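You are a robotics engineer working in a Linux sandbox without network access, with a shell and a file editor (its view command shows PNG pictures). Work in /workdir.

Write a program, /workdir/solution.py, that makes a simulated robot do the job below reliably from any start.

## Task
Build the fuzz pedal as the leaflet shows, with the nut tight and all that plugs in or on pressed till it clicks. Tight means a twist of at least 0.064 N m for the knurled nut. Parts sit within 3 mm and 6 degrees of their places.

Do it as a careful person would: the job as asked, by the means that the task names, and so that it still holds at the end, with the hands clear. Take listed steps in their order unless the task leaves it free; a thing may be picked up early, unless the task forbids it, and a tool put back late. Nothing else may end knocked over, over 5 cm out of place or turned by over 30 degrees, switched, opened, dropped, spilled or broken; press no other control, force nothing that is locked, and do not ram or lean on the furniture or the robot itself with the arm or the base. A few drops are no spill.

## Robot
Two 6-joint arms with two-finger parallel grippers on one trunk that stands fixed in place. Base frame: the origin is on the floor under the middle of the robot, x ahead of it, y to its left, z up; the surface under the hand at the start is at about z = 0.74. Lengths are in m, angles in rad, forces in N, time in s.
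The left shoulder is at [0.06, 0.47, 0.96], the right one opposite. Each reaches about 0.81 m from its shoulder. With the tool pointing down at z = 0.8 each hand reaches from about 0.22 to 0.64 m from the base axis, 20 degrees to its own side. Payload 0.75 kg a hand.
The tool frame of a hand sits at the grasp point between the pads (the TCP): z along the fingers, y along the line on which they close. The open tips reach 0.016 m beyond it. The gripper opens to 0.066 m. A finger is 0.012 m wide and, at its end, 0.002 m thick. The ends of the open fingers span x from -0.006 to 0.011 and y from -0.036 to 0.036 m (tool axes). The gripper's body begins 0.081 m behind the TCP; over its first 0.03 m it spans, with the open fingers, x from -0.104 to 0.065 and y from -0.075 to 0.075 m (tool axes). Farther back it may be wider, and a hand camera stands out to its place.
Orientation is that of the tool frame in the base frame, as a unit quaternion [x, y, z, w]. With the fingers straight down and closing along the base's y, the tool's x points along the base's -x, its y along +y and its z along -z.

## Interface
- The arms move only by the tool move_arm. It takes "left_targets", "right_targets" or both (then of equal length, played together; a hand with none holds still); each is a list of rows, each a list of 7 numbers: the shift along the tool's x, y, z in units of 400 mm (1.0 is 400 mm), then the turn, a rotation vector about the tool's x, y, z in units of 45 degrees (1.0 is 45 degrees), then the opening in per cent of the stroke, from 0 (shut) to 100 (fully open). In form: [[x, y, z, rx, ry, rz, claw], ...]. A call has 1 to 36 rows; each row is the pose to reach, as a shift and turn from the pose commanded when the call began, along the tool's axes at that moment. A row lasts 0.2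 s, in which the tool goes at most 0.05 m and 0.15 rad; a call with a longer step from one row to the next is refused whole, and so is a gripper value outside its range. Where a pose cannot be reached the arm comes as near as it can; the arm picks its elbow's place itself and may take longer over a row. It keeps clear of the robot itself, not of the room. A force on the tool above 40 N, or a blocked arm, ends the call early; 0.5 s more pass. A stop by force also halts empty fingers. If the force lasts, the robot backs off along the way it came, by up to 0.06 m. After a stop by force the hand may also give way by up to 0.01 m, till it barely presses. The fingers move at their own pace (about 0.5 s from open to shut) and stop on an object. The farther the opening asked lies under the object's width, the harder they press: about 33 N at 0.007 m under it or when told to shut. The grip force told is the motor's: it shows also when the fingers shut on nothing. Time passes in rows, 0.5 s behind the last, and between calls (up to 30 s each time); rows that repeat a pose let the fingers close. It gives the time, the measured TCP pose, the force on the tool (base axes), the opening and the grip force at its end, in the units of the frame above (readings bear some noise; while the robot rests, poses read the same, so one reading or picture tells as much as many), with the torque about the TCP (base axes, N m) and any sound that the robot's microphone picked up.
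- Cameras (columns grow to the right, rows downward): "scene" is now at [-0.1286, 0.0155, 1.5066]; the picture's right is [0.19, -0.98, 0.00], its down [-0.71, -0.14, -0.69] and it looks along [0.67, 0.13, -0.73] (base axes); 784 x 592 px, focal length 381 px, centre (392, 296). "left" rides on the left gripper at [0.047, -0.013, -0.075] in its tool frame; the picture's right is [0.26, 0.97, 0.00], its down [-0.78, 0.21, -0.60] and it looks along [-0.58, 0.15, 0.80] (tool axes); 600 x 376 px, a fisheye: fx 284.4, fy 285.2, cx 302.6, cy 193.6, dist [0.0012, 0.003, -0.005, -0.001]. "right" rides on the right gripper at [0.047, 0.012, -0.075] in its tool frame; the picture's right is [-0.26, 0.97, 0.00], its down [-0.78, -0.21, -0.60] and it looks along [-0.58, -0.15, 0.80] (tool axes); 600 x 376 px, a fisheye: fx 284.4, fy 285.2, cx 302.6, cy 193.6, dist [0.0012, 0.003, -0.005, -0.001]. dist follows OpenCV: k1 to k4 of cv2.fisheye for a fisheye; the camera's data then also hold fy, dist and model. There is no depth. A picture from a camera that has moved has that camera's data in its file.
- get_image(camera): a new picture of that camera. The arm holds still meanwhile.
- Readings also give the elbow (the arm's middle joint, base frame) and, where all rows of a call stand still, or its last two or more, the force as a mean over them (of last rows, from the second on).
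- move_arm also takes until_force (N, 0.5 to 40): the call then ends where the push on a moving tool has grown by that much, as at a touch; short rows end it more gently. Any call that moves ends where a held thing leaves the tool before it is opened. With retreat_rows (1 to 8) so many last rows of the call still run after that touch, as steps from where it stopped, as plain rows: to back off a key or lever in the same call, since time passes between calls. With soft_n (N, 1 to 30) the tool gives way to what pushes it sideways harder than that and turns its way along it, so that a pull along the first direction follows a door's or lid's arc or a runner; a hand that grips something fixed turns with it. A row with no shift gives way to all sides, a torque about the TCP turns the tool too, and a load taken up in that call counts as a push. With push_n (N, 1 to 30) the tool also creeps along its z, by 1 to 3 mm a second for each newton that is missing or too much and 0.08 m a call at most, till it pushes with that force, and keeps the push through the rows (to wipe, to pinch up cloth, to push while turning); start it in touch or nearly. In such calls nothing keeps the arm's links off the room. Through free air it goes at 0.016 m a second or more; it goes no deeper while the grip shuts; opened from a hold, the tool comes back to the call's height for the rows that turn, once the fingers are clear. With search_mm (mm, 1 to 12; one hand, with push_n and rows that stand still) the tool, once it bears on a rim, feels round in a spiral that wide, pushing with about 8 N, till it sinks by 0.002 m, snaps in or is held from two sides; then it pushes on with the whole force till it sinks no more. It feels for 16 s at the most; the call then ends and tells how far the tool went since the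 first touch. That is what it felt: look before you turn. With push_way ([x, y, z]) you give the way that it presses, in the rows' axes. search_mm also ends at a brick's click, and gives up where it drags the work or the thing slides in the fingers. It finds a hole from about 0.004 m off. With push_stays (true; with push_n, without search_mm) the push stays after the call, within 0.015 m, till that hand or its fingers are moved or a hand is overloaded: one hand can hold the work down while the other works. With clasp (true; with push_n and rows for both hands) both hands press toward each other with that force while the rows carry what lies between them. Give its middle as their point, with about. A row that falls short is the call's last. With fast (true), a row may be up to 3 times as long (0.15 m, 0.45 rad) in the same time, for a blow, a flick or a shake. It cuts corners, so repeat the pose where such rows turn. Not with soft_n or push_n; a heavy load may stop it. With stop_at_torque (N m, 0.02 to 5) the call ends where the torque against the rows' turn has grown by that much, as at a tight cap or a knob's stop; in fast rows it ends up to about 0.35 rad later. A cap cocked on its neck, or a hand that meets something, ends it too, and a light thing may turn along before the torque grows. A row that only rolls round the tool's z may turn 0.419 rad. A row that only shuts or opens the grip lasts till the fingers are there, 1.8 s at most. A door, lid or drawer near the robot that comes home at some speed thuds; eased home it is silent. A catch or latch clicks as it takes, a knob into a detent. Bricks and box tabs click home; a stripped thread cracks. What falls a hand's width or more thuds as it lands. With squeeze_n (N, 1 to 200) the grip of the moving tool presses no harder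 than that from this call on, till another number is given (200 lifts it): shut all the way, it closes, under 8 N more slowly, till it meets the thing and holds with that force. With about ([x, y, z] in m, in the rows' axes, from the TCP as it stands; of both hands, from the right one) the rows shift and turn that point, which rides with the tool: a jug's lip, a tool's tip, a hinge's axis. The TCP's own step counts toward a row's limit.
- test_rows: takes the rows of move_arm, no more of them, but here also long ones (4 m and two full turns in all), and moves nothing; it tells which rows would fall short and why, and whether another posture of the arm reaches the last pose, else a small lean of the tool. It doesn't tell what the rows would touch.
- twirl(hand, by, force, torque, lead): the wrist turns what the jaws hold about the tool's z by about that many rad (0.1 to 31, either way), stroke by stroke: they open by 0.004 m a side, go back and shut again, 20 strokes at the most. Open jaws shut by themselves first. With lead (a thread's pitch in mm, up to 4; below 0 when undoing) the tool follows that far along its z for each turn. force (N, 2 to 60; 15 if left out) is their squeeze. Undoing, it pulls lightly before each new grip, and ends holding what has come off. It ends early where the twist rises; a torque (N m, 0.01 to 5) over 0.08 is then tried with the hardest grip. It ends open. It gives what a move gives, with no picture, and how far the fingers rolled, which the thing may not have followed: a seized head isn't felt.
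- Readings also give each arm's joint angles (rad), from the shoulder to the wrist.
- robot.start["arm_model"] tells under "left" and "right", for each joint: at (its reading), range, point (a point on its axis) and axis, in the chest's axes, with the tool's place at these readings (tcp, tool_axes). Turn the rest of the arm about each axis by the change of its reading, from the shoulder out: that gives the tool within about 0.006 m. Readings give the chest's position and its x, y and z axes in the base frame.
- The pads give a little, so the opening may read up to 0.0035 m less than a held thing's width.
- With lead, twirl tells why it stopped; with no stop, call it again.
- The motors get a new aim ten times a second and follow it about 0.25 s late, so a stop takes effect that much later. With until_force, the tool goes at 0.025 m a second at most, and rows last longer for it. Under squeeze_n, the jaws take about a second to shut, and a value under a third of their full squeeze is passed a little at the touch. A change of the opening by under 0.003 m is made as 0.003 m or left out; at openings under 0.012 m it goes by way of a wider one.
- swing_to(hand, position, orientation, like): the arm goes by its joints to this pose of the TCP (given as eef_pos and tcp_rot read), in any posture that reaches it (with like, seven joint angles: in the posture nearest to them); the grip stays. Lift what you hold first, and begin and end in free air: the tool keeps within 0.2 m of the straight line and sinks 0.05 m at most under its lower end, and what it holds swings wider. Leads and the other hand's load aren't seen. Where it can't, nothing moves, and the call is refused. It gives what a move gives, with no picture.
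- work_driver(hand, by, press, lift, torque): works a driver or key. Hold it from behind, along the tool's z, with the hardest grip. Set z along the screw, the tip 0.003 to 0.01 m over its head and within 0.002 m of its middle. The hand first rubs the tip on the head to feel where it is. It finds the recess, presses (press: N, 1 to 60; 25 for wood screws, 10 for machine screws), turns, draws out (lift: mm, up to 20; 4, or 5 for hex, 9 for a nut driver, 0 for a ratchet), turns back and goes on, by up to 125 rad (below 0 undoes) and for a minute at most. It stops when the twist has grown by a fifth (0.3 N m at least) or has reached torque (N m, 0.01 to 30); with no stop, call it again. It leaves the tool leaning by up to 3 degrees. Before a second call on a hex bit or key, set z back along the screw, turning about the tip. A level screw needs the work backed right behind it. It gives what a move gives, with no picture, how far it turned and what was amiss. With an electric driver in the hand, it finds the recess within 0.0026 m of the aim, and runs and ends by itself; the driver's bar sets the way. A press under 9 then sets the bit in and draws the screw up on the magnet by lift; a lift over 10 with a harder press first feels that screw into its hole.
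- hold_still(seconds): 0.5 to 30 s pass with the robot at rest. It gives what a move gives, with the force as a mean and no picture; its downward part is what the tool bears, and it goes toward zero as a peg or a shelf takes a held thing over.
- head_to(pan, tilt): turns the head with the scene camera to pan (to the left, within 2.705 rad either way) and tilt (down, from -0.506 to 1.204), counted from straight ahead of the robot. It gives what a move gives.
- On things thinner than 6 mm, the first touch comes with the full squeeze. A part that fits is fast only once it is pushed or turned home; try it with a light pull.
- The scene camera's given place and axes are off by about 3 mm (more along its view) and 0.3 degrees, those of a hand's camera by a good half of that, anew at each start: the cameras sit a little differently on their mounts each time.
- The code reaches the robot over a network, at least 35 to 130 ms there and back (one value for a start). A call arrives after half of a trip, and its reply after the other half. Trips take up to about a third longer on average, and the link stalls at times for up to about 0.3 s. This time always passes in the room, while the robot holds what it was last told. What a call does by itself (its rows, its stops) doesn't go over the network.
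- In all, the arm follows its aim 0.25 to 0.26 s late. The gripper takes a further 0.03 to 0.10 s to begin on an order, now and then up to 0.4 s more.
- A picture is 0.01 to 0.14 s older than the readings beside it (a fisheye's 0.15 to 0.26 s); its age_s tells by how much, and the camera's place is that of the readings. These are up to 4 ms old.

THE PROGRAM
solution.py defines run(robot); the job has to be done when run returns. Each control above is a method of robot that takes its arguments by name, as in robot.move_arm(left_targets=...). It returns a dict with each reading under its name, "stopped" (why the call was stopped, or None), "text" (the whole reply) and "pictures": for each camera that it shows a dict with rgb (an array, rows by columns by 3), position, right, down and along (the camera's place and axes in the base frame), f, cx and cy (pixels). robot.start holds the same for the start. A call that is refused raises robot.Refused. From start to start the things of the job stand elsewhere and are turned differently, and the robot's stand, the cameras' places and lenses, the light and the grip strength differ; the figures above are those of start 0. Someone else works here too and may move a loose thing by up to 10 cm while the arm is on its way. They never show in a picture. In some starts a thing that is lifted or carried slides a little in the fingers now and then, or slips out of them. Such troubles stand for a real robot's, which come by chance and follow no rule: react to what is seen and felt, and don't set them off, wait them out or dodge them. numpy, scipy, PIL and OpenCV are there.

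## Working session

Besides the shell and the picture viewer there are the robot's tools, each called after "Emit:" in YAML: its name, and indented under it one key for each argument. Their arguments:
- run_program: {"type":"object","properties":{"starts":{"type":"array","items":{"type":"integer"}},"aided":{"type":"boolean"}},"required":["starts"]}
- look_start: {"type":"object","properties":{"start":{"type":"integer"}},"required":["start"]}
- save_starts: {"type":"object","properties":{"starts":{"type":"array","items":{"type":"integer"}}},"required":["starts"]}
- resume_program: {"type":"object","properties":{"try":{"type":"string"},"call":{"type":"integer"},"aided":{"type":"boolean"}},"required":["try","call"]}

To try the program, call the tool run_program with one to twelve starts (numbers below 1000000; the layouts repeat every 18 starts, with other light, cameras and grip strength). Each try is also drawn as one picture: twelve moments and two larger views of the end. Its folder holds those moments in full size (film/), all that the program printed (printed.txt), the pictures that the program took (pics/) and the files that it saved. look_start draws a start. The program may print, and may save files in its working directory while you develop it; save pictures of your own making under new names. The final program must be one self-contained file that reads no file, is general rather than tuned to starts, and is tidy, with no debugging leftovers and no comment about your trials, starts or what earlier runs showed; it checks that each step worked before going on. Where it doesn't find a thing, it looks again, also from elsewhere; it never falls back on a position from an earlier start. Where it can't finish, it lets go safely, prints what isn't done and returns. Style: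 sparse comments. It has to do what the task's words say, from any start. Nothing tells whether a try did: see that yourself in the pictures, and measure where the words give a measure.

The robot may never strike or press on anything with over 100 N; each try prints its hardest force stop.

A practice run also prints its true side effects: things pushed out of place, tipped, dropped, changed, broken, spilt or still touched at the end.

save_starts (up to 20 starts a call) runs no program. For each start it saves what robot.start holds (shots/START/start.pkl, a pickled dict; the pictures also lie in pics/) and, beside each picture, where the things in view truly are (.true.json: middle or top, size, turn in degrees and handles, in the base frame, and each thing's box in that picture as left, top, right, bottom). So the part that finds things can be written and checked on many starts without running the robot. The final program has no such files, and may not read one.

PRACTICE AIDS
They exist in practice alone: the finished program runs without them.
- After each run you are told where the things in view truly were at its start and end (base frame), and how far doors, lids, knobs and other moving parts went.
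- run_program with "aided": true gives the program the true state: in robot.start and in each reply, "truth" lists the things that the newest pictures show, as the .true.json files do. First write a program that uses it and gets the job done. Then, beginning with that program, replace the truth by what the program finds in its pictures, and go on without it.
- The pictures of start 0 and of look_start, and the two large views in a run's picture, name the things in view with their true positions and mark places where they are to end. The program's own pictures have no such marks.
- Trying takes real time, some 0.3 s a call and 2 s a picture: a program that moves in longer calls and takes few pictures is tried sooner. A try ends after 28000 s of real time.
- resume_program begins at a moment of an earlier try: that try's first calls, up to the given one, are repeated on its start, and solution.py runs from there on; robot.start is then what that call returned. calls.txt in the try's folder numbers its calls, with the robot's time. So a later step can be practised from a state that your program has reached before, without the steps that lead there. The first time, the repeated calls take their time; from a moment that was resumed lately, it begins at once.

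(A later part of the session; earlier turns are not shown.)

```bash
cd /workdir; cat src/h_plan.py src/i_moves.py src/j_job.py
```

```text
# ---------------------------------------------------------------- planning

class Bench:
    """What stands on the table, and the room that it leaves."""

    def __init__(self):
        self.bodies, self.far = {}, 0.61
        self.fence = ConvexHull(CORE)

    def mark_out(self):
        """The parts show how far the free table top reaches."""
        points = np.vstack([body.points[:, :2] for body in self.bodies.values()] + [self.fence.points])
        self.fence, self.far = ConvexHull(points), max(self.far, points[:, 0].max() + 8 * MM)

    def outside(self, points):
        return (points[..., :2] @ self.fence.equations[:, :2].T + self.fence.equations[:, 2]).max(-1)

    def ground(self, points):
        """The height to stay above: table, strange things at the sides, leaflets at the back."""
        sides = np.clip(2 * (self.outside(points) - 0.03), 0, 0.09) * (np.abs(points[..., 1]) > 0.2)
        return TABLE + np.maximum(sides, 2.8 * (points[..., 0] - self.far))

    def others(self, name=None):
        return [body for body in self.bodies.values() if body.name != name]

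    def room(self, points, name, limit):
        """Each point's distance from the ground and from all bodies but one, if under limit."""
        room = np.minimum(points[:, 2] - self.ground(points), limit)
        for body in self.others(name):
            local = apply(inv(body.T), points)
            near = np.nonzero(((local > body.model.low - limit) & (local < body.model.high + limit)).all(1))[0]
            if len(near):
                room[near] = np.minimum(room[near], body.model.distance(local[near]))
        return room

    def free_space(self, points, name):
        """How far places on the table are from the nearest body but one, or from its known extent."""
        gaps = 0.01 - self.outside(points)
        for body in self.others(name):
            sides = body.footprint
            gaps = np.minimum(gaps, (points[..., :2] @ sides[:, :2].T + sides[:, 2]).max(-1))
        return gaps

    def gap_round(self, body):
        return self.free_space(apply(body.T, body.model.lattice), body.name).min()

    def clearance(self, T, gap, name):
        """The room round a hand, in units of the least that will do."""
        points = hull(gap)
        return (self.room(apply(T, points), name, 0.012) / (0.4 * MM + 0.035 * (FINGERTIP[2] - points[:, 2]))).min()

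    def lift_needed(self, points, name):
        needed = (self.ground(points) - points[:, 2]).max()
        for body in self.others(name):
            near = np.linalg.norm(points[:, :2] - body.centre[:2], axis=1) < body.model.radius + 0.015
            if near.any():
                needed = max(needed, body.points[:, 2].max() - points[near, 2].min())
        return max(needed + 0.015, 0.0)

    def travel(self, arm, T):
        """Up, across just over everything on the way, and straight down to T."""
        points, name = hull(max(arm.opening, arm.gap))[::3], arm.load and arm.load.name
        if arm.load:
            points = np.vstack([points, arm.load.points])

        def lifted(T):
            return raised(T, self.lift_needed(apply(T, points), name))

        start, end = lifted(arm.tool), lifted(T)
        if not arm.aim_known:
            arm.line(start, learn=False)
            arm.anchor()
        poses = [arm.forward(q) for q in np.linspace(arm.joints(start), arm.joints(end), 40)]
        lifts = ndimage.maximum_filter1d([self.lift_needed(apply(P, points), name) for P in poses], 5)
        poses = [raised(P, lift) for P, lift in zip(poses, ndimage.uniform_filter1d(lifts, 3))]
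        legs = [arm.straight(arm.tool, poses[0]), arm.joints(poses), arm.straight(poses[-1], T)]
        legs = [np.clip(leg, JOINT_LOW + arm.offsets - 0.03, JOINT_HIGH + arm.offsets + 0.03) for leg in legs]
        arm.follow([q for leg, stride in zip(legs, (0.025, 0.035, 0.025)) for q in arm.paced(leg, stride)])


CORE = np.array([[0.3, -0.2], [0.3, 0.2], [0.58, 0.2], [0.58, -0.2]])


class Move:
    """A way for an arm to take a body to a goal; grasp is the tool's pose in the body's frame."""

    def __init__(self, arm, body, grasp, width, spare, goal):
        self.arm, self.body, self.grasp, self.width, self.spare, self.goal = arm, body, grasp, width, spare, goal


def grasps(body, holds, steepest):
    """Tool poses that pinch a body with a level closing line, each with its hold and merit."""
    R, found = body.T[:3, :3], []
    for hold in holds:
        if hold.axis is not None:
            closings = [s * R[:, hold.axis] for s in (-1, 1)]
        elif abs(R[2, 2]) > 0.9:
            closings = [rot_z(a * DEG)[:, 0] for a in range(0, 360, 15)]
        else:
            closings = [s * unit(np.cross(UP, R[:, 2])) for s in (-1, 1)]
        for y, tilt, depth in itertools.product(closings, np.arange(-49, 50, 7) * DEG, hold.depths):
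            if abs(y[2]) < 0.3 and abs(tilt) <= steepest:
                z = unit(np.cross(y, UP) * sin(tilt) + np.cross(y, np.cross(y, UP)) * cos(tilt))
                tip = apply(body.T, hold.centre) + z * (depth - 5 * MM * abs(sin(tilt))) / cos(tilt)
                turn = np.array([np.cross(y, z), y, z]).T
                found.append((pose(tip - turn @ FINGERTIP, turn), hold, hold.merit + 80 * (depth - hold.depths[0])))
    return found


def ease(arm, tools):
    """How well an arm manages these tool poses; minus infinity where it does not."""
    higher = tools + pose([0, 0, 0.05]) - np.eye(4)
    leeway = np.minimum(arm.leeway(tools), arm.leeway(higher))
    lowest = (tools[:, 2, :3] @ BODY_HULL[[0, 11, -16, -5]].T).min(1) + tools[:, 2, 3]
    return np.where((leeway > 0) & (lowest > TABLE + 3 * MM), np.minimum(leeway / 0.3, 1) - 2 * (1 + tools[:, 2, 2]), -np.inf)


class Planner:
    """Chooses arms, grasps and places to set things down."""

    def __init__(self, bench, arms):
        self.bench, self.arms, self.builder, self.parts = bench, arms, None, dict(KIT)

    def taking(self, body, tool, hold):
        """The spare opening with which the hand can go down round a body, and its merit."""
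        if body.distance(apply(tool, hull(hold.width + 1.2 * MM)[:2 * len(FINGER_HULL)])).min() < 0:
            return 0, -np.inf
        for spare, merit in ((12 * MM, 0), (8 * MM, -0.3), (5 * MM, -0.8)):
            spare = min(spare, STROKE - hold.width)
            clearance = min(self.bench.clearance(tool, hold.width + s, body.name) for s in (0, spare))
            if clearance >= 1:
                return spare, merit + min(clearance, 3) / 4
        return 0, -np.inf

    def transfer(self, body, goal_sets, arms, steepest=pi, facing=None):
        """The best move of a body to each set of goal poses in turn, where there is one.

        facing is a point on whose side the camera should be at the goal.
        """
        options = grasps(body, self.parts[body.name].holds, steepest)
        if not options:
            return
        tools, takes = np.array([tool for tool, _, _ in options]), {}
        starts = np.array([ease(arm, tools) + [merit for _, _, merit in options] for arm in arms])
        for goals in goal_sets:
            pairs = []
            for arm, start in zip(arms, starts):
                usable = np.nonzero(start > -np.inf)[0]
                for goal in goals if len(usable) else ():
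                    ends = goal @ inv(body.T) @ tools[usable]
                    merits = start[usable] + ease(arm, ends)
                    if facing is not None:
                        merits += 0.4 * np.clip(ends[:, :2, 0] @ (facing - goal[:3, 3])[:2] / 0.02, -1, 1)
                    pairs += [(merits[k], arm, usable[k], goal, ends[k]) for k in np.nonzero(merits > -np.inf)[0]]
            best, tried = (-np.inf, None), 0
            for merit, arm, i, goal, end in sorted(pairs, key=lambda pair: -pair[0]):
                if merit + 1.5 < best[0] or tried > (40 if best[1] else 250):
                    break
                hold = options[i][1]
                if i not in takes:
                    takes[i] = self.taking(body, tools[i], hold)
                    if not takes[i][0]:
                        starts[:, i] = -np.inf
                if takes[i][0]:
                    tried += 1
                    clearance = self.bench.clearance(end, hold.width + LET_GO, body.name)
                    merit += takes[i][1] + min(clearance, 3) / 4
                    if clearance >= 1 and merit > best[0]:
                        best = merit, Move(arm, body, inv(body.T) @ tools[i], hold.width, takes[i][0], goal)
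            if best[1]:
                yield best[1]

    def fitting(self, body):
        """The move that takes a body straight to its place on the pedal, if there is one."""
        part, pedal = self.parts[body.name], self.bench.bodies["base"]
        if body.T[2, 2] < 0.95:
            return None
        place = raised(pedal.T @ part.place, WASHER_DROP * (body.name == "washer"))
        count = part.turns or 12
        goals = [place @ pose(R=rot_z(2 * pi * k / count)) for k in range(count)]
        thin = body.name in STANDS
        return next(self.transfer(body, [goals], self.arms if thin else [self.builder], 36 * DEG if thin else 0.0,
                                  pedal.centre), None)

    def spots(self, body):
        """Free places on the table within easy reach of the builder, the best first."""
        places = np.array([(x, y, TABLE) for x in np.arange(0.22, 0.6, 0.015) for y in np.arange(-0.36, 0.36, 0.015)])
        gaps = self.bench.free_space(places, body.name) - min(body.model.radius, 0.035)
        reach = np.linalg.norm((places - self.builder.shoulder)[:, :2], axis=1)
        merits = np.minimum(gaps, 0.03) / 0.015 - np.maximum(np.abs(reach - 0.45) - 0.08, 0) / 0.04
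        merits -= np.linalg.norm(places - body.centre, axis=1) / 0.15
        chosen = []
        for i in np.argsort(-merits):
            if gaps[i] > 0.006 and 0.25 < reach[i] < 0.585 and all(np.linalg.norm(places[i] - p) > 0.035 for p in chosen):
                chosen.append(places[i])
        return chosen[:25]

    def staging(self, body):
        """A move that sets a body down where, and how, it is easier to take on."""
        R, spots = body.T[:3, :3], self.spots(body)
        tipped = angle_between(R[:, 2], UP)
        hinge = unit(np.cross(R[:, 2], UP)) if 0.3 < tipped < 2.8 else R[:, 1]

        def search(turns, good):
            sets = ([resting(body.model, rot_z(yaw) @ rot(hinge * turn) @ R, spot)
                     for yaw in np.arange(12) * pi / 6 for turn in turns] for spot in spots)
            clear = ([goal for goal in goals if self.bench.gap_round(body.at(goal)) > 0.008] for goals in sets)
            return next((move for move in self.transfer(body, clear, self.arms) if good(body.at(move.goal))), None)

        if tipped < 0.3:
            return search([0], self.fitting)
        if tipped > 2.3:
            return search([pi / 2, -pi / 2], lambda lying: True)
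        return search([tipped, tipped - 8 * DEG, tipped - 16 * DEG], lambda leaning: self.fitting(settled(leaning))) or search([0], self.can_tilt)

    def workplace(self, thin):
        """Chooses the builder, and gives the move (or None) that sets the pedal where it and these thin parts serve."""
        pedal = self.bench.bodies["base"]
        outline = pedal.model.lattice[pedal.model.lattice[:, 2] == 0]
        work = np.array([part.place[:3, 3] for part in KIT.values()])
        poses = np.array([pedal.T] + [pose([x, y, TABLE], rot_z(yaw * DEG)) for x in np.arange(0.25, 0.52, 0.015)
                                      for y in np.arange(-0.24, 0.24, 0.015) for yaw in range(0, 360, 15)])

        def placed(points):
            return (poses[:, :3, :3] @ points.T + poses[:, :3, 3:]).transpose(0, 2, 1)

        gaps = self.bench.free_space(placed(outline), "base").min(1)
        reaches = np.array([np.linalg.norm((placed(work) - arm.shoulder)[..., :2], axis=2).max(1) for arm in self.arms])
        merits = np.minimum(gaps, 0.03) / 0.015 - np.maximum(reaches - 0.54, 0) / 0.03 - np.maximum(reaches[::-1] - 0.62, 0) / 0.1
        merits[:, 0] += 1
        merits[(reaches > 0.585) | (gaps < 0.006)] = -np.inf
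        tried = []
        for k, i in zip(*np.unravel_index(np.argsort(-merits, axis=None), merits.shape)):
            if merits[k, i] == -np.inf or len(tried) > 60:
                break
            if any(k == j and np.abs(apply(T, work) - apply(poses[i], work)).max() < 0.025 for j, T in tried):
                continue
            tried.append((k, poses[i]))
            self.builder, self.bench.bodies["base"] = self.arms[k], pedal.at(poses[i])
            serves = all(self.fitting(self.bench.bodies[name]) for name in thin)
            self.bench.bodies["base"] = pedal
            move = serves and i and next(self.transfer(pedal, [[poses[i]]], self.arms), None)
            if serves and (move or not i):
                print("workplace", self.builder.hand, poses[i][:2, 3], heading(poses[i][:, 1]) / DEG, "gap", gaps[i], reaches[:, i], len(tried))
                return move or None
        raise Trouble("there is no room to build in")

    def add(self, name):
        """Makes a fitted part a piece of the pedal."""
        part, pedal = KIT[name], copy.copy(self.parts["base"])
        pedal.model = Model(pedal.model.prisms + [prism.moved(part.place) for prism in part.model.prisms])
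        if part.model.radius > 0.04:
            pedal.key, pedal.area = part.key, part.area
        self.parts["base"] = pedal
        self.bench.bodies["base"].model = pedal.model
        self.bench.bodies.pop(name, None)

    def can_tilt(self, body):
        """Whether the builder can take a lying body with its hand well over toward the body's top."""
        options = [o for o in grasps(body, self.parts[body.name].holds, pi) if angle_between(-o[0][:3, 2], body.T[:3, 2]) < 56 * DEG + max(-body.T[2, 2], 0)]
        eases = ease(self.builder, np.array([tool for tool, _, _ in options])) if options else []
        return any(e > 0 and self.taking(body, tool, hold)[1] > 0.4 for e, (tool, hold, _) in zip(eases, options))


def settled(body):
    """A body that was let go nearly upright, once it has fallen onto its foot."""
    axis = np.cross(body.T[:3, 2], UP)
    if body.T[2, 2] < 0.9:
        return body
    return body.at(resting(body.model, rot(unit(axis) * angle_between(body.T[:3, 2], UP)) @ body.T[:3, :3], body.T[:3, 3]))


LET_GO, WASHER_DROP = 4 * MM, 2.5 * MM
ORDER = ["battery", "board", "transistor 1", "transistor 2", "black jack", "white jack", "blue pot", "yellow pot", "red pot",
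         "switch", "cover", "washer", "nut", "cap", "blue knob", "yellow knob", "red knob"]


# ---------------------------------------------------------------- the job

SURVEY = np.array([[0.68, -0.24, 2.46, -0.05, 1.03, -0.6], [0.18, 0.27, 1.83, -0.13, 1.07, -1.58],
                   [0.39, 0.67, 1.13, -0.19, 1.12, -2.69], [0.76, 0.27, 1.83, -0.13, 1.05, -1.79],
                   [0.97, 0.37, 1.74, 0.02, 0.98, -0.61], [0.9, 0.56, 1.41, -0.3, 1.11, -0.14],
                   [0.74, 0.71, 1.24, -0.06, 0.97, -0.02], [0.77, 0.7, 1.22, 0.3, 1.29, 0.74],
                   [0.59, 0.92, 0.73, -0.02, 1.43, 0.07], [0.31, 0.47, 1.51, 0.04, 1.28, 0.03],
                   [0.56, 0.39, 1.63, 0.13, 1.09, 1.56], [0.65, 0.17, 1.98, 0.02, 0.88, 2.73],
                   [0.17, 0.55, 1.34, 0.03, 0.96, 2.77]])
PARKED = np.array([-0.15, 0.0, 2.0, 0.0, 1.14, 0.0])


class Job:
    def __init__(self, robot):
        readings = dict(robot.start)
        self.arms = [Arm(robot, hand, readings) for hand in HANDS]
        self.bench, self.active = Bench(), None
        self.planner = Planner(self.bench, self.arms)

    def use(self, arm):
        """Only one hand at a time is over the table."""
        if self.active not in (None, arm):
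            self.bench.travel(self.active, self.active.forward(PARKED))
        self.active = arm

    def survey(self):
        for arm in self.arms:
            self.bench.travel(arm, arm.forward(PARKED))
        views = []
        for arm in self.arms:
            self.use(arm)
            own = []
            for q in SURVEY:
                self.bench.travel(arm, arm.forward(q))
                own.append(arm.look())
            arm.balance = balance_colours(own)
            arm.refresh(own[0])
            arm.mount = fit_mount(own[:8])
            views += [arm.view(view.picture, view.read, view.gap) for view in own]
        calibrate_roughly(views)
        found = find_parts(views, KIT, [])
        calibrate_finely(views, [body for score, body in found.values() if score > 0.4])
        self.bench.bodies = {name: body for name, (_, body) in found.items()}
        for name, model in STANDS.items():
            self.bench.bodies[f"{name} stand"] = Body(f"{name} stand", model, self.bench.bodies[name].T)
        self.bench.mark_out()
        self.views = views
        print({n: round(s, 2) for n, (s, b) in found.items()})

    def locate(self, body, view):
        """Corrects the pose of a body on the table from a close view."""
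        part, scene = self.planner.parts[body.name], self.bench.others(body.name)
        level = body.points[:, 2].min()
        trial, centre = body.at(body.T), body.centre
        shift = best_shift([Outline(view, trial, scene)], 14)
        trial.shift(np.r_[view.on_level(view.project(centre) + shift, centre[2]) - centre, 0, 0, 0])
        score = (fit_resting([view], trial, scene, (4, 2.5, 1.5)) + likeness([view], trial, part.key, scene)) / 2
        note("locate", view, [trial], scene, score, offset(trial.T, body.T))
        if score < 0.3:
            raise Trouble(f"the {body.name} is not where it was")
        body.T = trial.T

    def inspect(self, arm, view):
        """Corrects the pose of the load in the hand."""
        load, part = arm.load, self.planner.parts[arm.load.name]
        tool = view.T @ inv(arm.mount)
        trial, scene = load.at(tool @ load.T), self.bench.others(load.name)
        fit = Fit(scene).free(trial, [2, 0.3, 1.5], [1.5, 5, 3], axes=tool[:3, :3]).see([view], [trial]).solve((7, 4, 2.5, 1.5))
        note("inspect", view, [trial], scene, fit.support(), offset(inv(tool) @ trial.T, load.T))
        load.T = inv(tool) @ trial.T
        return fit.support()

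    def take(self, move):
        arm, body = move.arm, move.body
        self.use(arm)
        arm.opening = move.width + move.spare
        self.bench.travel(arm, raised(body.T @ move.grasp, HOVER))
        self.locate(body, arm.look())
        T = body.T @ move.grasp
        arm.line(raised(T, 0.018))
        tips = apply(T, hull(move.width))[:, 2].min() - TABLE
        arm.line(raised(T, -1.5 * MM * (tips < 1.2 * MM)), learn=False)
        print("take", body.name, "miss", arm.miss(T) * 1e3)
        arm.grip(0)
        print("gap", arm.gap, move.width, arm.reading("grip_force"), "miss", arm.miss(T) * 1e3)
        held = inv(arm.tool) @ body.T
        held[1, 3] = inv(move.grasp)[1, 3]
        arm.load = body.at(pose(held[:3, 3], inv(move.grasp)[:3, :3]))
        del self.bench.bodies[body.name]
        arm.line(raised(arm.tool, 0.02))
        self.inspect(arm, arm.look())

    def let_go(self, move):
        arm = move.arm
        body = arm.load.at(arm.tool @ arm.load.T)
        arm.grip(move.width + LET_GO)
        arm.load = None
        return body

    def put_down(self, move):
        arm = move.arm
        T = move.goal @ inv(arm.load.T)
        self.bench.travel(arm, raised(T, 0.012))
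        self.inspect(arm, arm.look())
        T = move.goal @ inv(arm.load.T)
        arm.line(raised(T, -1.5 * MM), stride=0.006, learn=False)
        print("put", arm.miss(T) * 1e3, arm.reading("ft_force"))
        body = self.let_go(move)
        self.bench.bodies[body.name] = settled(body)
        arm.line(raised(arm.tool, 0.02))


HOVER = 0.04
```

```bash
cd /workdir; cat dev/harness.py dev/notes.py dev/tplan.py dev/x4.py dev/build.sh dev/tsurvey.py dev/L2.py; ls runs runs/013_start0 runs/013_start0/pics | head -120
```

```text
# ================= development harness =================
import pickle, os, time, io
np.set_printoptions(precision=2, suppress=True, linewidth=200)
BORING = ("left_", "right_", "chest", "head", "time_s", "left joints", "right joints")


class Tap:
    def __init__(self, robot):
        self.__dict__.update(robot=robot, start=robot.start, count=0, Refused=robot.Refused, quiet=False)

    def __getattr__(self, name):
        def call(**kw):
            self.count += 1
            r = getattr(self.robot, name)(**kw)
            extra = [l for l in r["text"].split("\n") if l and not l.startswith(BORING)] if name != "get_image" else []
            if extra:
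                print(f"   [{self.count} {name}]", " | ".join(extra))
            return r
        return call


class Pk(pickle.Pickler):
    def persistent_id(self, o):
        if isinstance(o, Tap): return ("robot",)
        if isinstance(o, type) and globals().get(o.__name__) is o and o.__module__ == __name__: return ("class", o.__name__)
        if isinstance(o, Model):
            for k, p in KIT.items():
                if p.model is o: return ("kit", k)
            for k, m in FINGERS.items():
                if m is o: return ("finger", k)
        if isinstance(o, np.ndarray) and o.ndim == 3 and o.dtype == np.uint8:
            if id(o) not in SAVED:
                SAVED[id(o)] = o, f"{HERE}/im{len(SAVED):04d}.png"
                cv2.imwrite(SAVED[id(o)][1], o[:, :, ::-1])
            return ("im", SAVED[id(o)][1])
        return None

    def reducer_override(self, o):
        if isinstance(o, View):
            return object.__new__, (View,), {k: v for k, v in o.__dict__.items() if k not in ("look", "clear")}
        if type(o).__module__ == __name__ and not isinstance(o, (type, Exception)) and hasattr(o, "__dict__"):
            return object.__new__, (type(o),), o.__dict__
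        return NotImplemented


SAVED, HERE, LOADED = {}, os.getcwd(), {}


def dump(name, o):
    with open(name + ".pkl", "wb") as f:
        Pk(f).dump(o)


def load(path, robot=None):
    class Un(pickle.Unpickler):
        def persistent_load(self, k):
            if k[0] == "robot": return robot
            if k[0] == "class": return globals()[k[1]]
            if k[0] == "kit": return KIT[k[1]].model
            if k[0] == "finger": return FINGERS[k[1]]
            f = k[1] if os.path.exists(k[1]) else os.path.join(os.path.dirname(path), os.path.basename(k[1]))
            if f not in LOADED:
                LOADED[f] = np.ascontiguousarray(cv2.imread(f)[:, :, ::-1]); SAVED[id(LOADED[f])] = LOADED[f], f
            return LOADED[f]
    return Un(open(path, "rb")).load()


def checkpoint(job, tag=""):
    n = job.arms[0].robot.count
    dump(f"ck{n}", job)
    print(f"== checkpoint {n} {tag} t={job.arms[0].readings['time_s']} real={time.time() - T0:.0f}")


def resume(robot, path):
    tap = Tap(robot)
    tap.count = int(path.split("ck")[-1][:-4])
    return load(path, tap)


T0 = time.time()
NOTES = []


def note(tag, view, bodies, scene, score, d):
    print(f"  note {len(NOTES)} {tag} {bodies[0].name} score {score:.2f} d", d[:3] * 1e3, d[3:] / DEG)
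    NOTES.append((tag, copy.copy(view), [b.at(b.T) for b in bodies], [b.at(b.T) for b in scene], score))
    dump(f"note{len(NOTES) - 1}", NOTES[-1])

exec(open('/workdir/dev/L2.py').read()); exec(open('/workdir/dev/harness.py').read())
def panel(run,k,s=3,w=450,plain=False):
    tag,view,bodies,scene,score=load(f'/workdir/runs/{run}/note{k}.pkl')
    O=[Outline(view,b,scene+bodies) for b in bodies]
    for o in O:
        if len(o.uv): o.match(1.5)
    if s==0: s=float(np.clip(w*.42*np.linalg.norm(bodies[0].centre-view.T[:3,3])/285/max(bodies[0].model.radius,.022),.9,4))
    return text(draw(view,[] if plain else O,s,(view.project(bodies[0].centre),w,w)),f'{k} {tag} {bodies[0].name} {score:.2f}')
if __name__=='__main__':
    run=glob.glob(f'/workdir/runs/{sys.argv[1]}*')[0].split('/')[-1]
    ks=sys.argv[2:]
    w=400 if len(ks)>6 else 520
    sheet([panel(run,int(k.rstrip('p')),0,w,k.endswith('p')) for k in ks],4 if len(ks)>6 else min(3,len(ks)))
exec(open('/workdir/dev/L2.py').read())
sys.path.insert(0,'/workdir/dev'); from lay import truth
def layout(n):
    B=Bench(); 
    for k,T in truths(truth(n)):
        if k in B.bodies: k='transistor 2'
        B.bodies[k]=Body(k,KIT[k].model,T)
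        if k in STANDS: B.bodies[k+' stand']=Body(k+' stand',STANDS[k],T)
    B.mark_out(); return B
def desc(m):
    a,b=m.body.T@m.grasp,m.goal@m.grasp; t=lambda T:angle_between(T[:3,2],-UP)/DEG
    return f"{m.arm.hand[0]}{t(a):.0f}>{t(b):.0f}"+(f"~{m.spare*1e3:.0f}" if m.spare<.01 else '')
for n in map(int,sys.argv[1:]):
    B=layout(n); P=Planner(B,[Linkage(h,NOM[h]) for h in HANDS]); out=[]; t0=time.time()
    try: m=P.workplace([k for k in STANDS if k in B.bodies])
    except Trouble as e: print(n,e,time.time()-t0); continue
    if m: out.append('base '+desc(m)); B.bodies['base'].T=m.goal
    t1=time.time()
    for k in ORDER:
        if k in B.bodies:
            o=[]
            for i in range(4):
                b=B.bodies[k]; m=P.fitting(b)
                if m: o.append(desc(m)); break
                m=P.staging(b)
                if not m: o.append('FAIL'); break
                o.append(desc(m)); B.bodies[k]=settled(b.at(m.goal))
            out.append(k+' '+','.join(o))
        P.add(k)
    print(n,'; '.join(out),f'{t1-t0:.0f}s {time.time()-t1:.0f}s',flush=True)
def run(robot):
    job=resume(robot,'/workdir/runs/010_start0/ck59.pkl'); B=job.bench
    for b in B.bodies.values(): b.traced=None
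    for name, model in STANDS.items(): B.bodies[f"{name} stand"] = Body(f"{name} stand", model, B.bodies[name].T)
    P=job.planner=Planner(B,job.arms)
    m=P.workplace(list(STANDS))
    job.take(m); job.put_down(m)
    m=P.staging(B.bodies['battery']); job.take(m); job.put_down(m)
    m=P.staging(B.bodies['blue pot']); job.take(m); job.put_down(m)
    m=P.staging(B.bodies['transistor 1']); job.take(m); job.put_down(m)
    m=P.fitting(B.bodies['battery']); job.take(m)
    checkpoint(job)
#!/bin/bash
cd /workdir; cat src/*.py > solution.py; [ -n "$1" ] && cat dev/harness.py "$1" >> solution.py; python3 -m py_compile solution.py && wc -l solution.py
exec(open('/workdir/dev/L2.py').read())
def survey(run,verbose=True):
    A,V,TR=loadsurvey(run); t0=time.time()
    for h,a in A.items():
        own=[v for v in V if v.arm is a]; a.balance=balance_colours(own)
        for v in own: a.refresh(v)
        a.mount=fit_mount([v for v in own if v.gap>.06][:6])
        for v in own: a.refresh(v); del v.clear
    V=[v for v in V if v.gap>.06]
    t1=time.time(); calibrate_roughly(V); t2=time.time(); print('rough',[a.offsets*1000 for a in A.values()])
    F=find_parts(V,KIT,[]); t3=time.time()
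    f=calibrate_finely(V,[b for s,b in F.values() if s>.3]); print('fine ',[a.offsets*1000 for a in A.values()],'times',np.diff([t0,t1,t2,t3,time.time()]))
    R=np.array([offset(v.T,v.arm.camera(v.read)) for v in V])*1000; print('view residual rms',R.std(0))
    D=[]
    for n,(s,b) in F.items():
        c=[T for k,T in TR if k==n.replace('2','1')]
        if c: T=min(c,key=lambda T:np.linalg.norm(T[:3,3]-b.T[:3,3])); D.append((b.centre-apply(T,b.model.centre))*1000)
    common=np.median(D,0); print('common',common)
    out=[]
    for n in KIT:
        if n not in F: out.append(f'{n}: MISSING'); continue
        s,b=F[n]; c=[T for k,T in TR if k==n.replace('2','1')]
        if not c: out.append(f'{n} {s:.2f} (no truth)'); continue
        T=min(c,key=lambda T:np.linalg.norm(T[:3,3]-b.T[:3,3])); d=(b.centre-apply(T,b.model.centre))*1000-common
        ang=angle_between(b.T[:3,2],T[:3,2])/DEG; yaw=wrap(heading(b.T[:3,1])-heading(T[:3,1]))/DEG if T[2,2]>.9 and KIT[n].turns and 'knob' not in n else 0
        bad=np.linalg.norm(d)>4 or ang>8 or abs(yaw)>8
        out.append(f'{n} {s:.2f}'+(f' BAD {d} {ang:.0f} {yaw:.0f}' if bad else f' {np.linalg.norm(d):.1f}'))
    print('; '.join(out))
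    return A,V,F,f,TR
if __name__=='__main__':
    for run in (sys.argv[1:] or RUNS): print(run); survey(run)
import pickle,json,sys,time,os,glob
for f in sorted(glob.glob('/workdir/src/*.py')): exec(compile(open(f).read(),f,'exec'))
np.set_printoptions(precision=2,suppress=True,linewidth=200)
def draw(view,outs=(),s=3,box_=None,gamma=.8):
    im=cv2.resize((255*(np.clip(view.raw*view.balance,0,255)[:,:,::-1]/255)**gamma).astype('u1'),None,fx=s,fy=s,interpolation=cv2.INTER_CUBIC)
    for o in outs:
        if o.view is not view: continue
        for i,uv in enumerate(o.uv):
            good=o.quality[i]*np.exp(-(o.miss[i]/.9)**2)>.4 if hasattr(o,'miss') else 1
            cv2.circle(im,tuple(((uv+.5)*s*16-8).astype(int)),12,(255,255,0) if good else (255,0,255),-1,cv2.LINE_AA,4)
    if box_ is not None:
        (cx,cy),w,h=box_; M=np.float32([[1,0,w/2-cx*s],[0,1,h/2-cy*s]]); im=cv2.warpAffine(im,M,(w,h))
    return im
def text(im,t,y=14): cv2.putText(im,t,(2,y),0,.45,(0,0,0),3); cv2.putText(im,t,(2,y),0,.45,(255,255,255)); return im
def sheet(ims,n,name='m'):
    ims=list(ims)
    while len(ims)%n: ims.append(ims[0]*0)
    cv2.imwrite(f'/workdir/pics/{name}.png',np.vstack([np.hstack(ims[i:i+n]) for i in range(0,len(ims),n)]))
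def toolT(r,h): return pose(r[h+'_eef_pos'],Rotation.from_quat(r[h+'_tcp_rot']).as_matrix())
def short(n): return n.replace('pedal ','').replace('circuit ','').replace(' socket','').replace('potentiometer','pot').replace('foot ','').replace('switch washer','washer').replace('knurled ','').replace('switch topper','cap')
def truths(things):
    out={}
    for t in things:
        n=short(t['name']); k='transistor 1' if n=='transistor' else n
        if k not in KIT: continue
        R=rot_z(t['yaw']*DEG+(pi if n=='white jack' else 0))@rot_y(t['tilt']*DEG)
        T=pose(np.array(t['centre'])-R@KIT[k].model.centre,R)
        if t['tilt']==0: T[2,3]=t['foot_top_z'][0]
        out[(n,tuple(t['centre']))]=(k,T)
    return list(out.values())
NOM={'left':pose([0.04705, -0.01248, -0.07482],rot([-0.54407, -0.41858, 1.26354])),'right':pose([0.04716, 0.01247, -0.07579],rot([-0.4485, -0.58223, 1.75981]))}
def loadsurvey(run):
    P=[x for x in pickle.load(open(f'/workdir/runs/{run}/survey.pkl','rb')) if x[0]!='scene']
    A={h:Linkage(h,NOM[h]) for h in HANDS}; V=[]; things=[]
    for c,p,r in P:
        k=sum(v.arm is A[c] for v in V)
        V.append(A[c].view(p,A[c].joints(View(p).T@inv(NOM[c])),.066*({10:.55,11:.22}.get(k,1)))); things+=r.get('truth',[])
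    return A,V,truths(things)
RUNS=['008_start3','008_start6','008_start8']+[f'009_start{n}' for n in range(101,107)]
runs:
002_start0
003_start0
004_start0
005_start0
006_start0
007_start0
008_start3
008_start6
008_start8
009_start101
009_start102
009_start103
009_start104
009_start105
009_start106
010_start0
011_start0
012_start0
013_start0

runs/013_start0:
calls.txt
film
film.png
im0026.png
im0027.png
im0028.png
im0029.png
im0030.png
im0031.png
im0032.png
im0033.png
im0034.png
note0.pkl
note1.pkl
note2.pkl
note3.pkl
note4.pkl
note5.pkl
note6.pkl
note7.pkl
note8.pkl
pics
printed.txt
solution.py

runs/013_start0/pics:
076_right.json
076_right.png
080_left.json
080_left.png
086_left.json
086_left.png
090_left.json
090_left.png
097_left.json
097_left.png
102_left.json
102_left.png
105_left.json
105_left.png
111_left.json
111_left.png
116_left.json
116_left.png
119_left.json
119_left.png
```

View /workdir/start0/pics/000_scene.png

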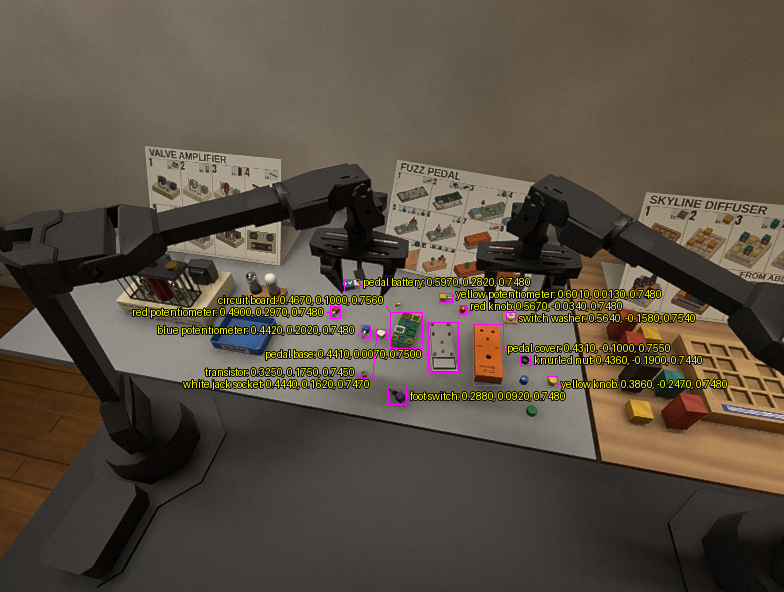

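```bash
cd /workdir; export OMP_NUM_THREADS=1; cat runs/013_start0/printed.txt; python3 dev/notes.py 013 0 1 2 3 4 5 6 7 8
```

```text
workplace left [0.34 0.05] 75.0 gap 0.020221213980868014 [0.55 0.64] 1
  note 0 locate base score 0.55 d [-1.3   0.06  0.62] [ 0.29  0.72 -0.03]
take base miss [-1.47 -1.17 -1.21]
gap 0.035 0.0354 33.4 miss [-1.25 -0.77 -1.11]
  note 1 inspect base score 0.47 d [ 0.22  0.03 -0.07] [-0.41 -0.08 -0.22]
  note 2 inspect base score 0.45 d [ 0.02 -0.05 -0.04] [ 0.02  0.08 -0.01]
put [-1.82  2.57 -4.62] [-3.8  7.2  7.2]
  note 3 locate battery score 0.38 d [-0.   -0.38 -0.27] [-0.25  0.84 -0.35]
take battery miss [-1.49  1.01 -1.21]
gap 0.0471 0.051000000000000004 32.7 miss [-3.17  1.26 -0.48]
  note 4 inspect battery score 0.55 d [ 1.79 -0.83  1.3 ] [-1.51  0.96 -1.19]
  note 5 inspect battery score 0.66 d [-1.39  0.7   3.35] [ 2.7  -1.22  1.54]
put [-2.17 -1.14  0.49] [ 4.9 -3.8 -3. ]
  note 6 locate blue pot score 0.56 d [ 2.6  -0.69 -0.24] [0.54 0.54 0.89]
take blue pot miss [ 0.23  1.11 -0.02]
gap 0.0149 0.016 33.2 miss [-1.11  1.16 -0.52]
  note 7 inspect blue pot score 0.59 d [-1.58  0.04  0.2 ] [-0.07  0.79  0.6 ]
  note 8 inspect blue pot score 0.65 d [ 0.26  0.   -0.14] [-0.07  0.65 -0.34]
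put [ 1.14 -1.65  0.92] [-2.1 -1.   6.3]
Traceback (most recent call last):
  File "solution.py", line 1609, in run
    m=P.staging(B.bodies['transistor 1']); job.take(m); job.put_down(m)
                                           ~~~~~~~~^^^
  File "solution.py", line 1470, in take
    arm, body = move.arm, move.body
                ^^^^^^^^
AttributeError: 'NoneType' object has no attribute 'arm'
```

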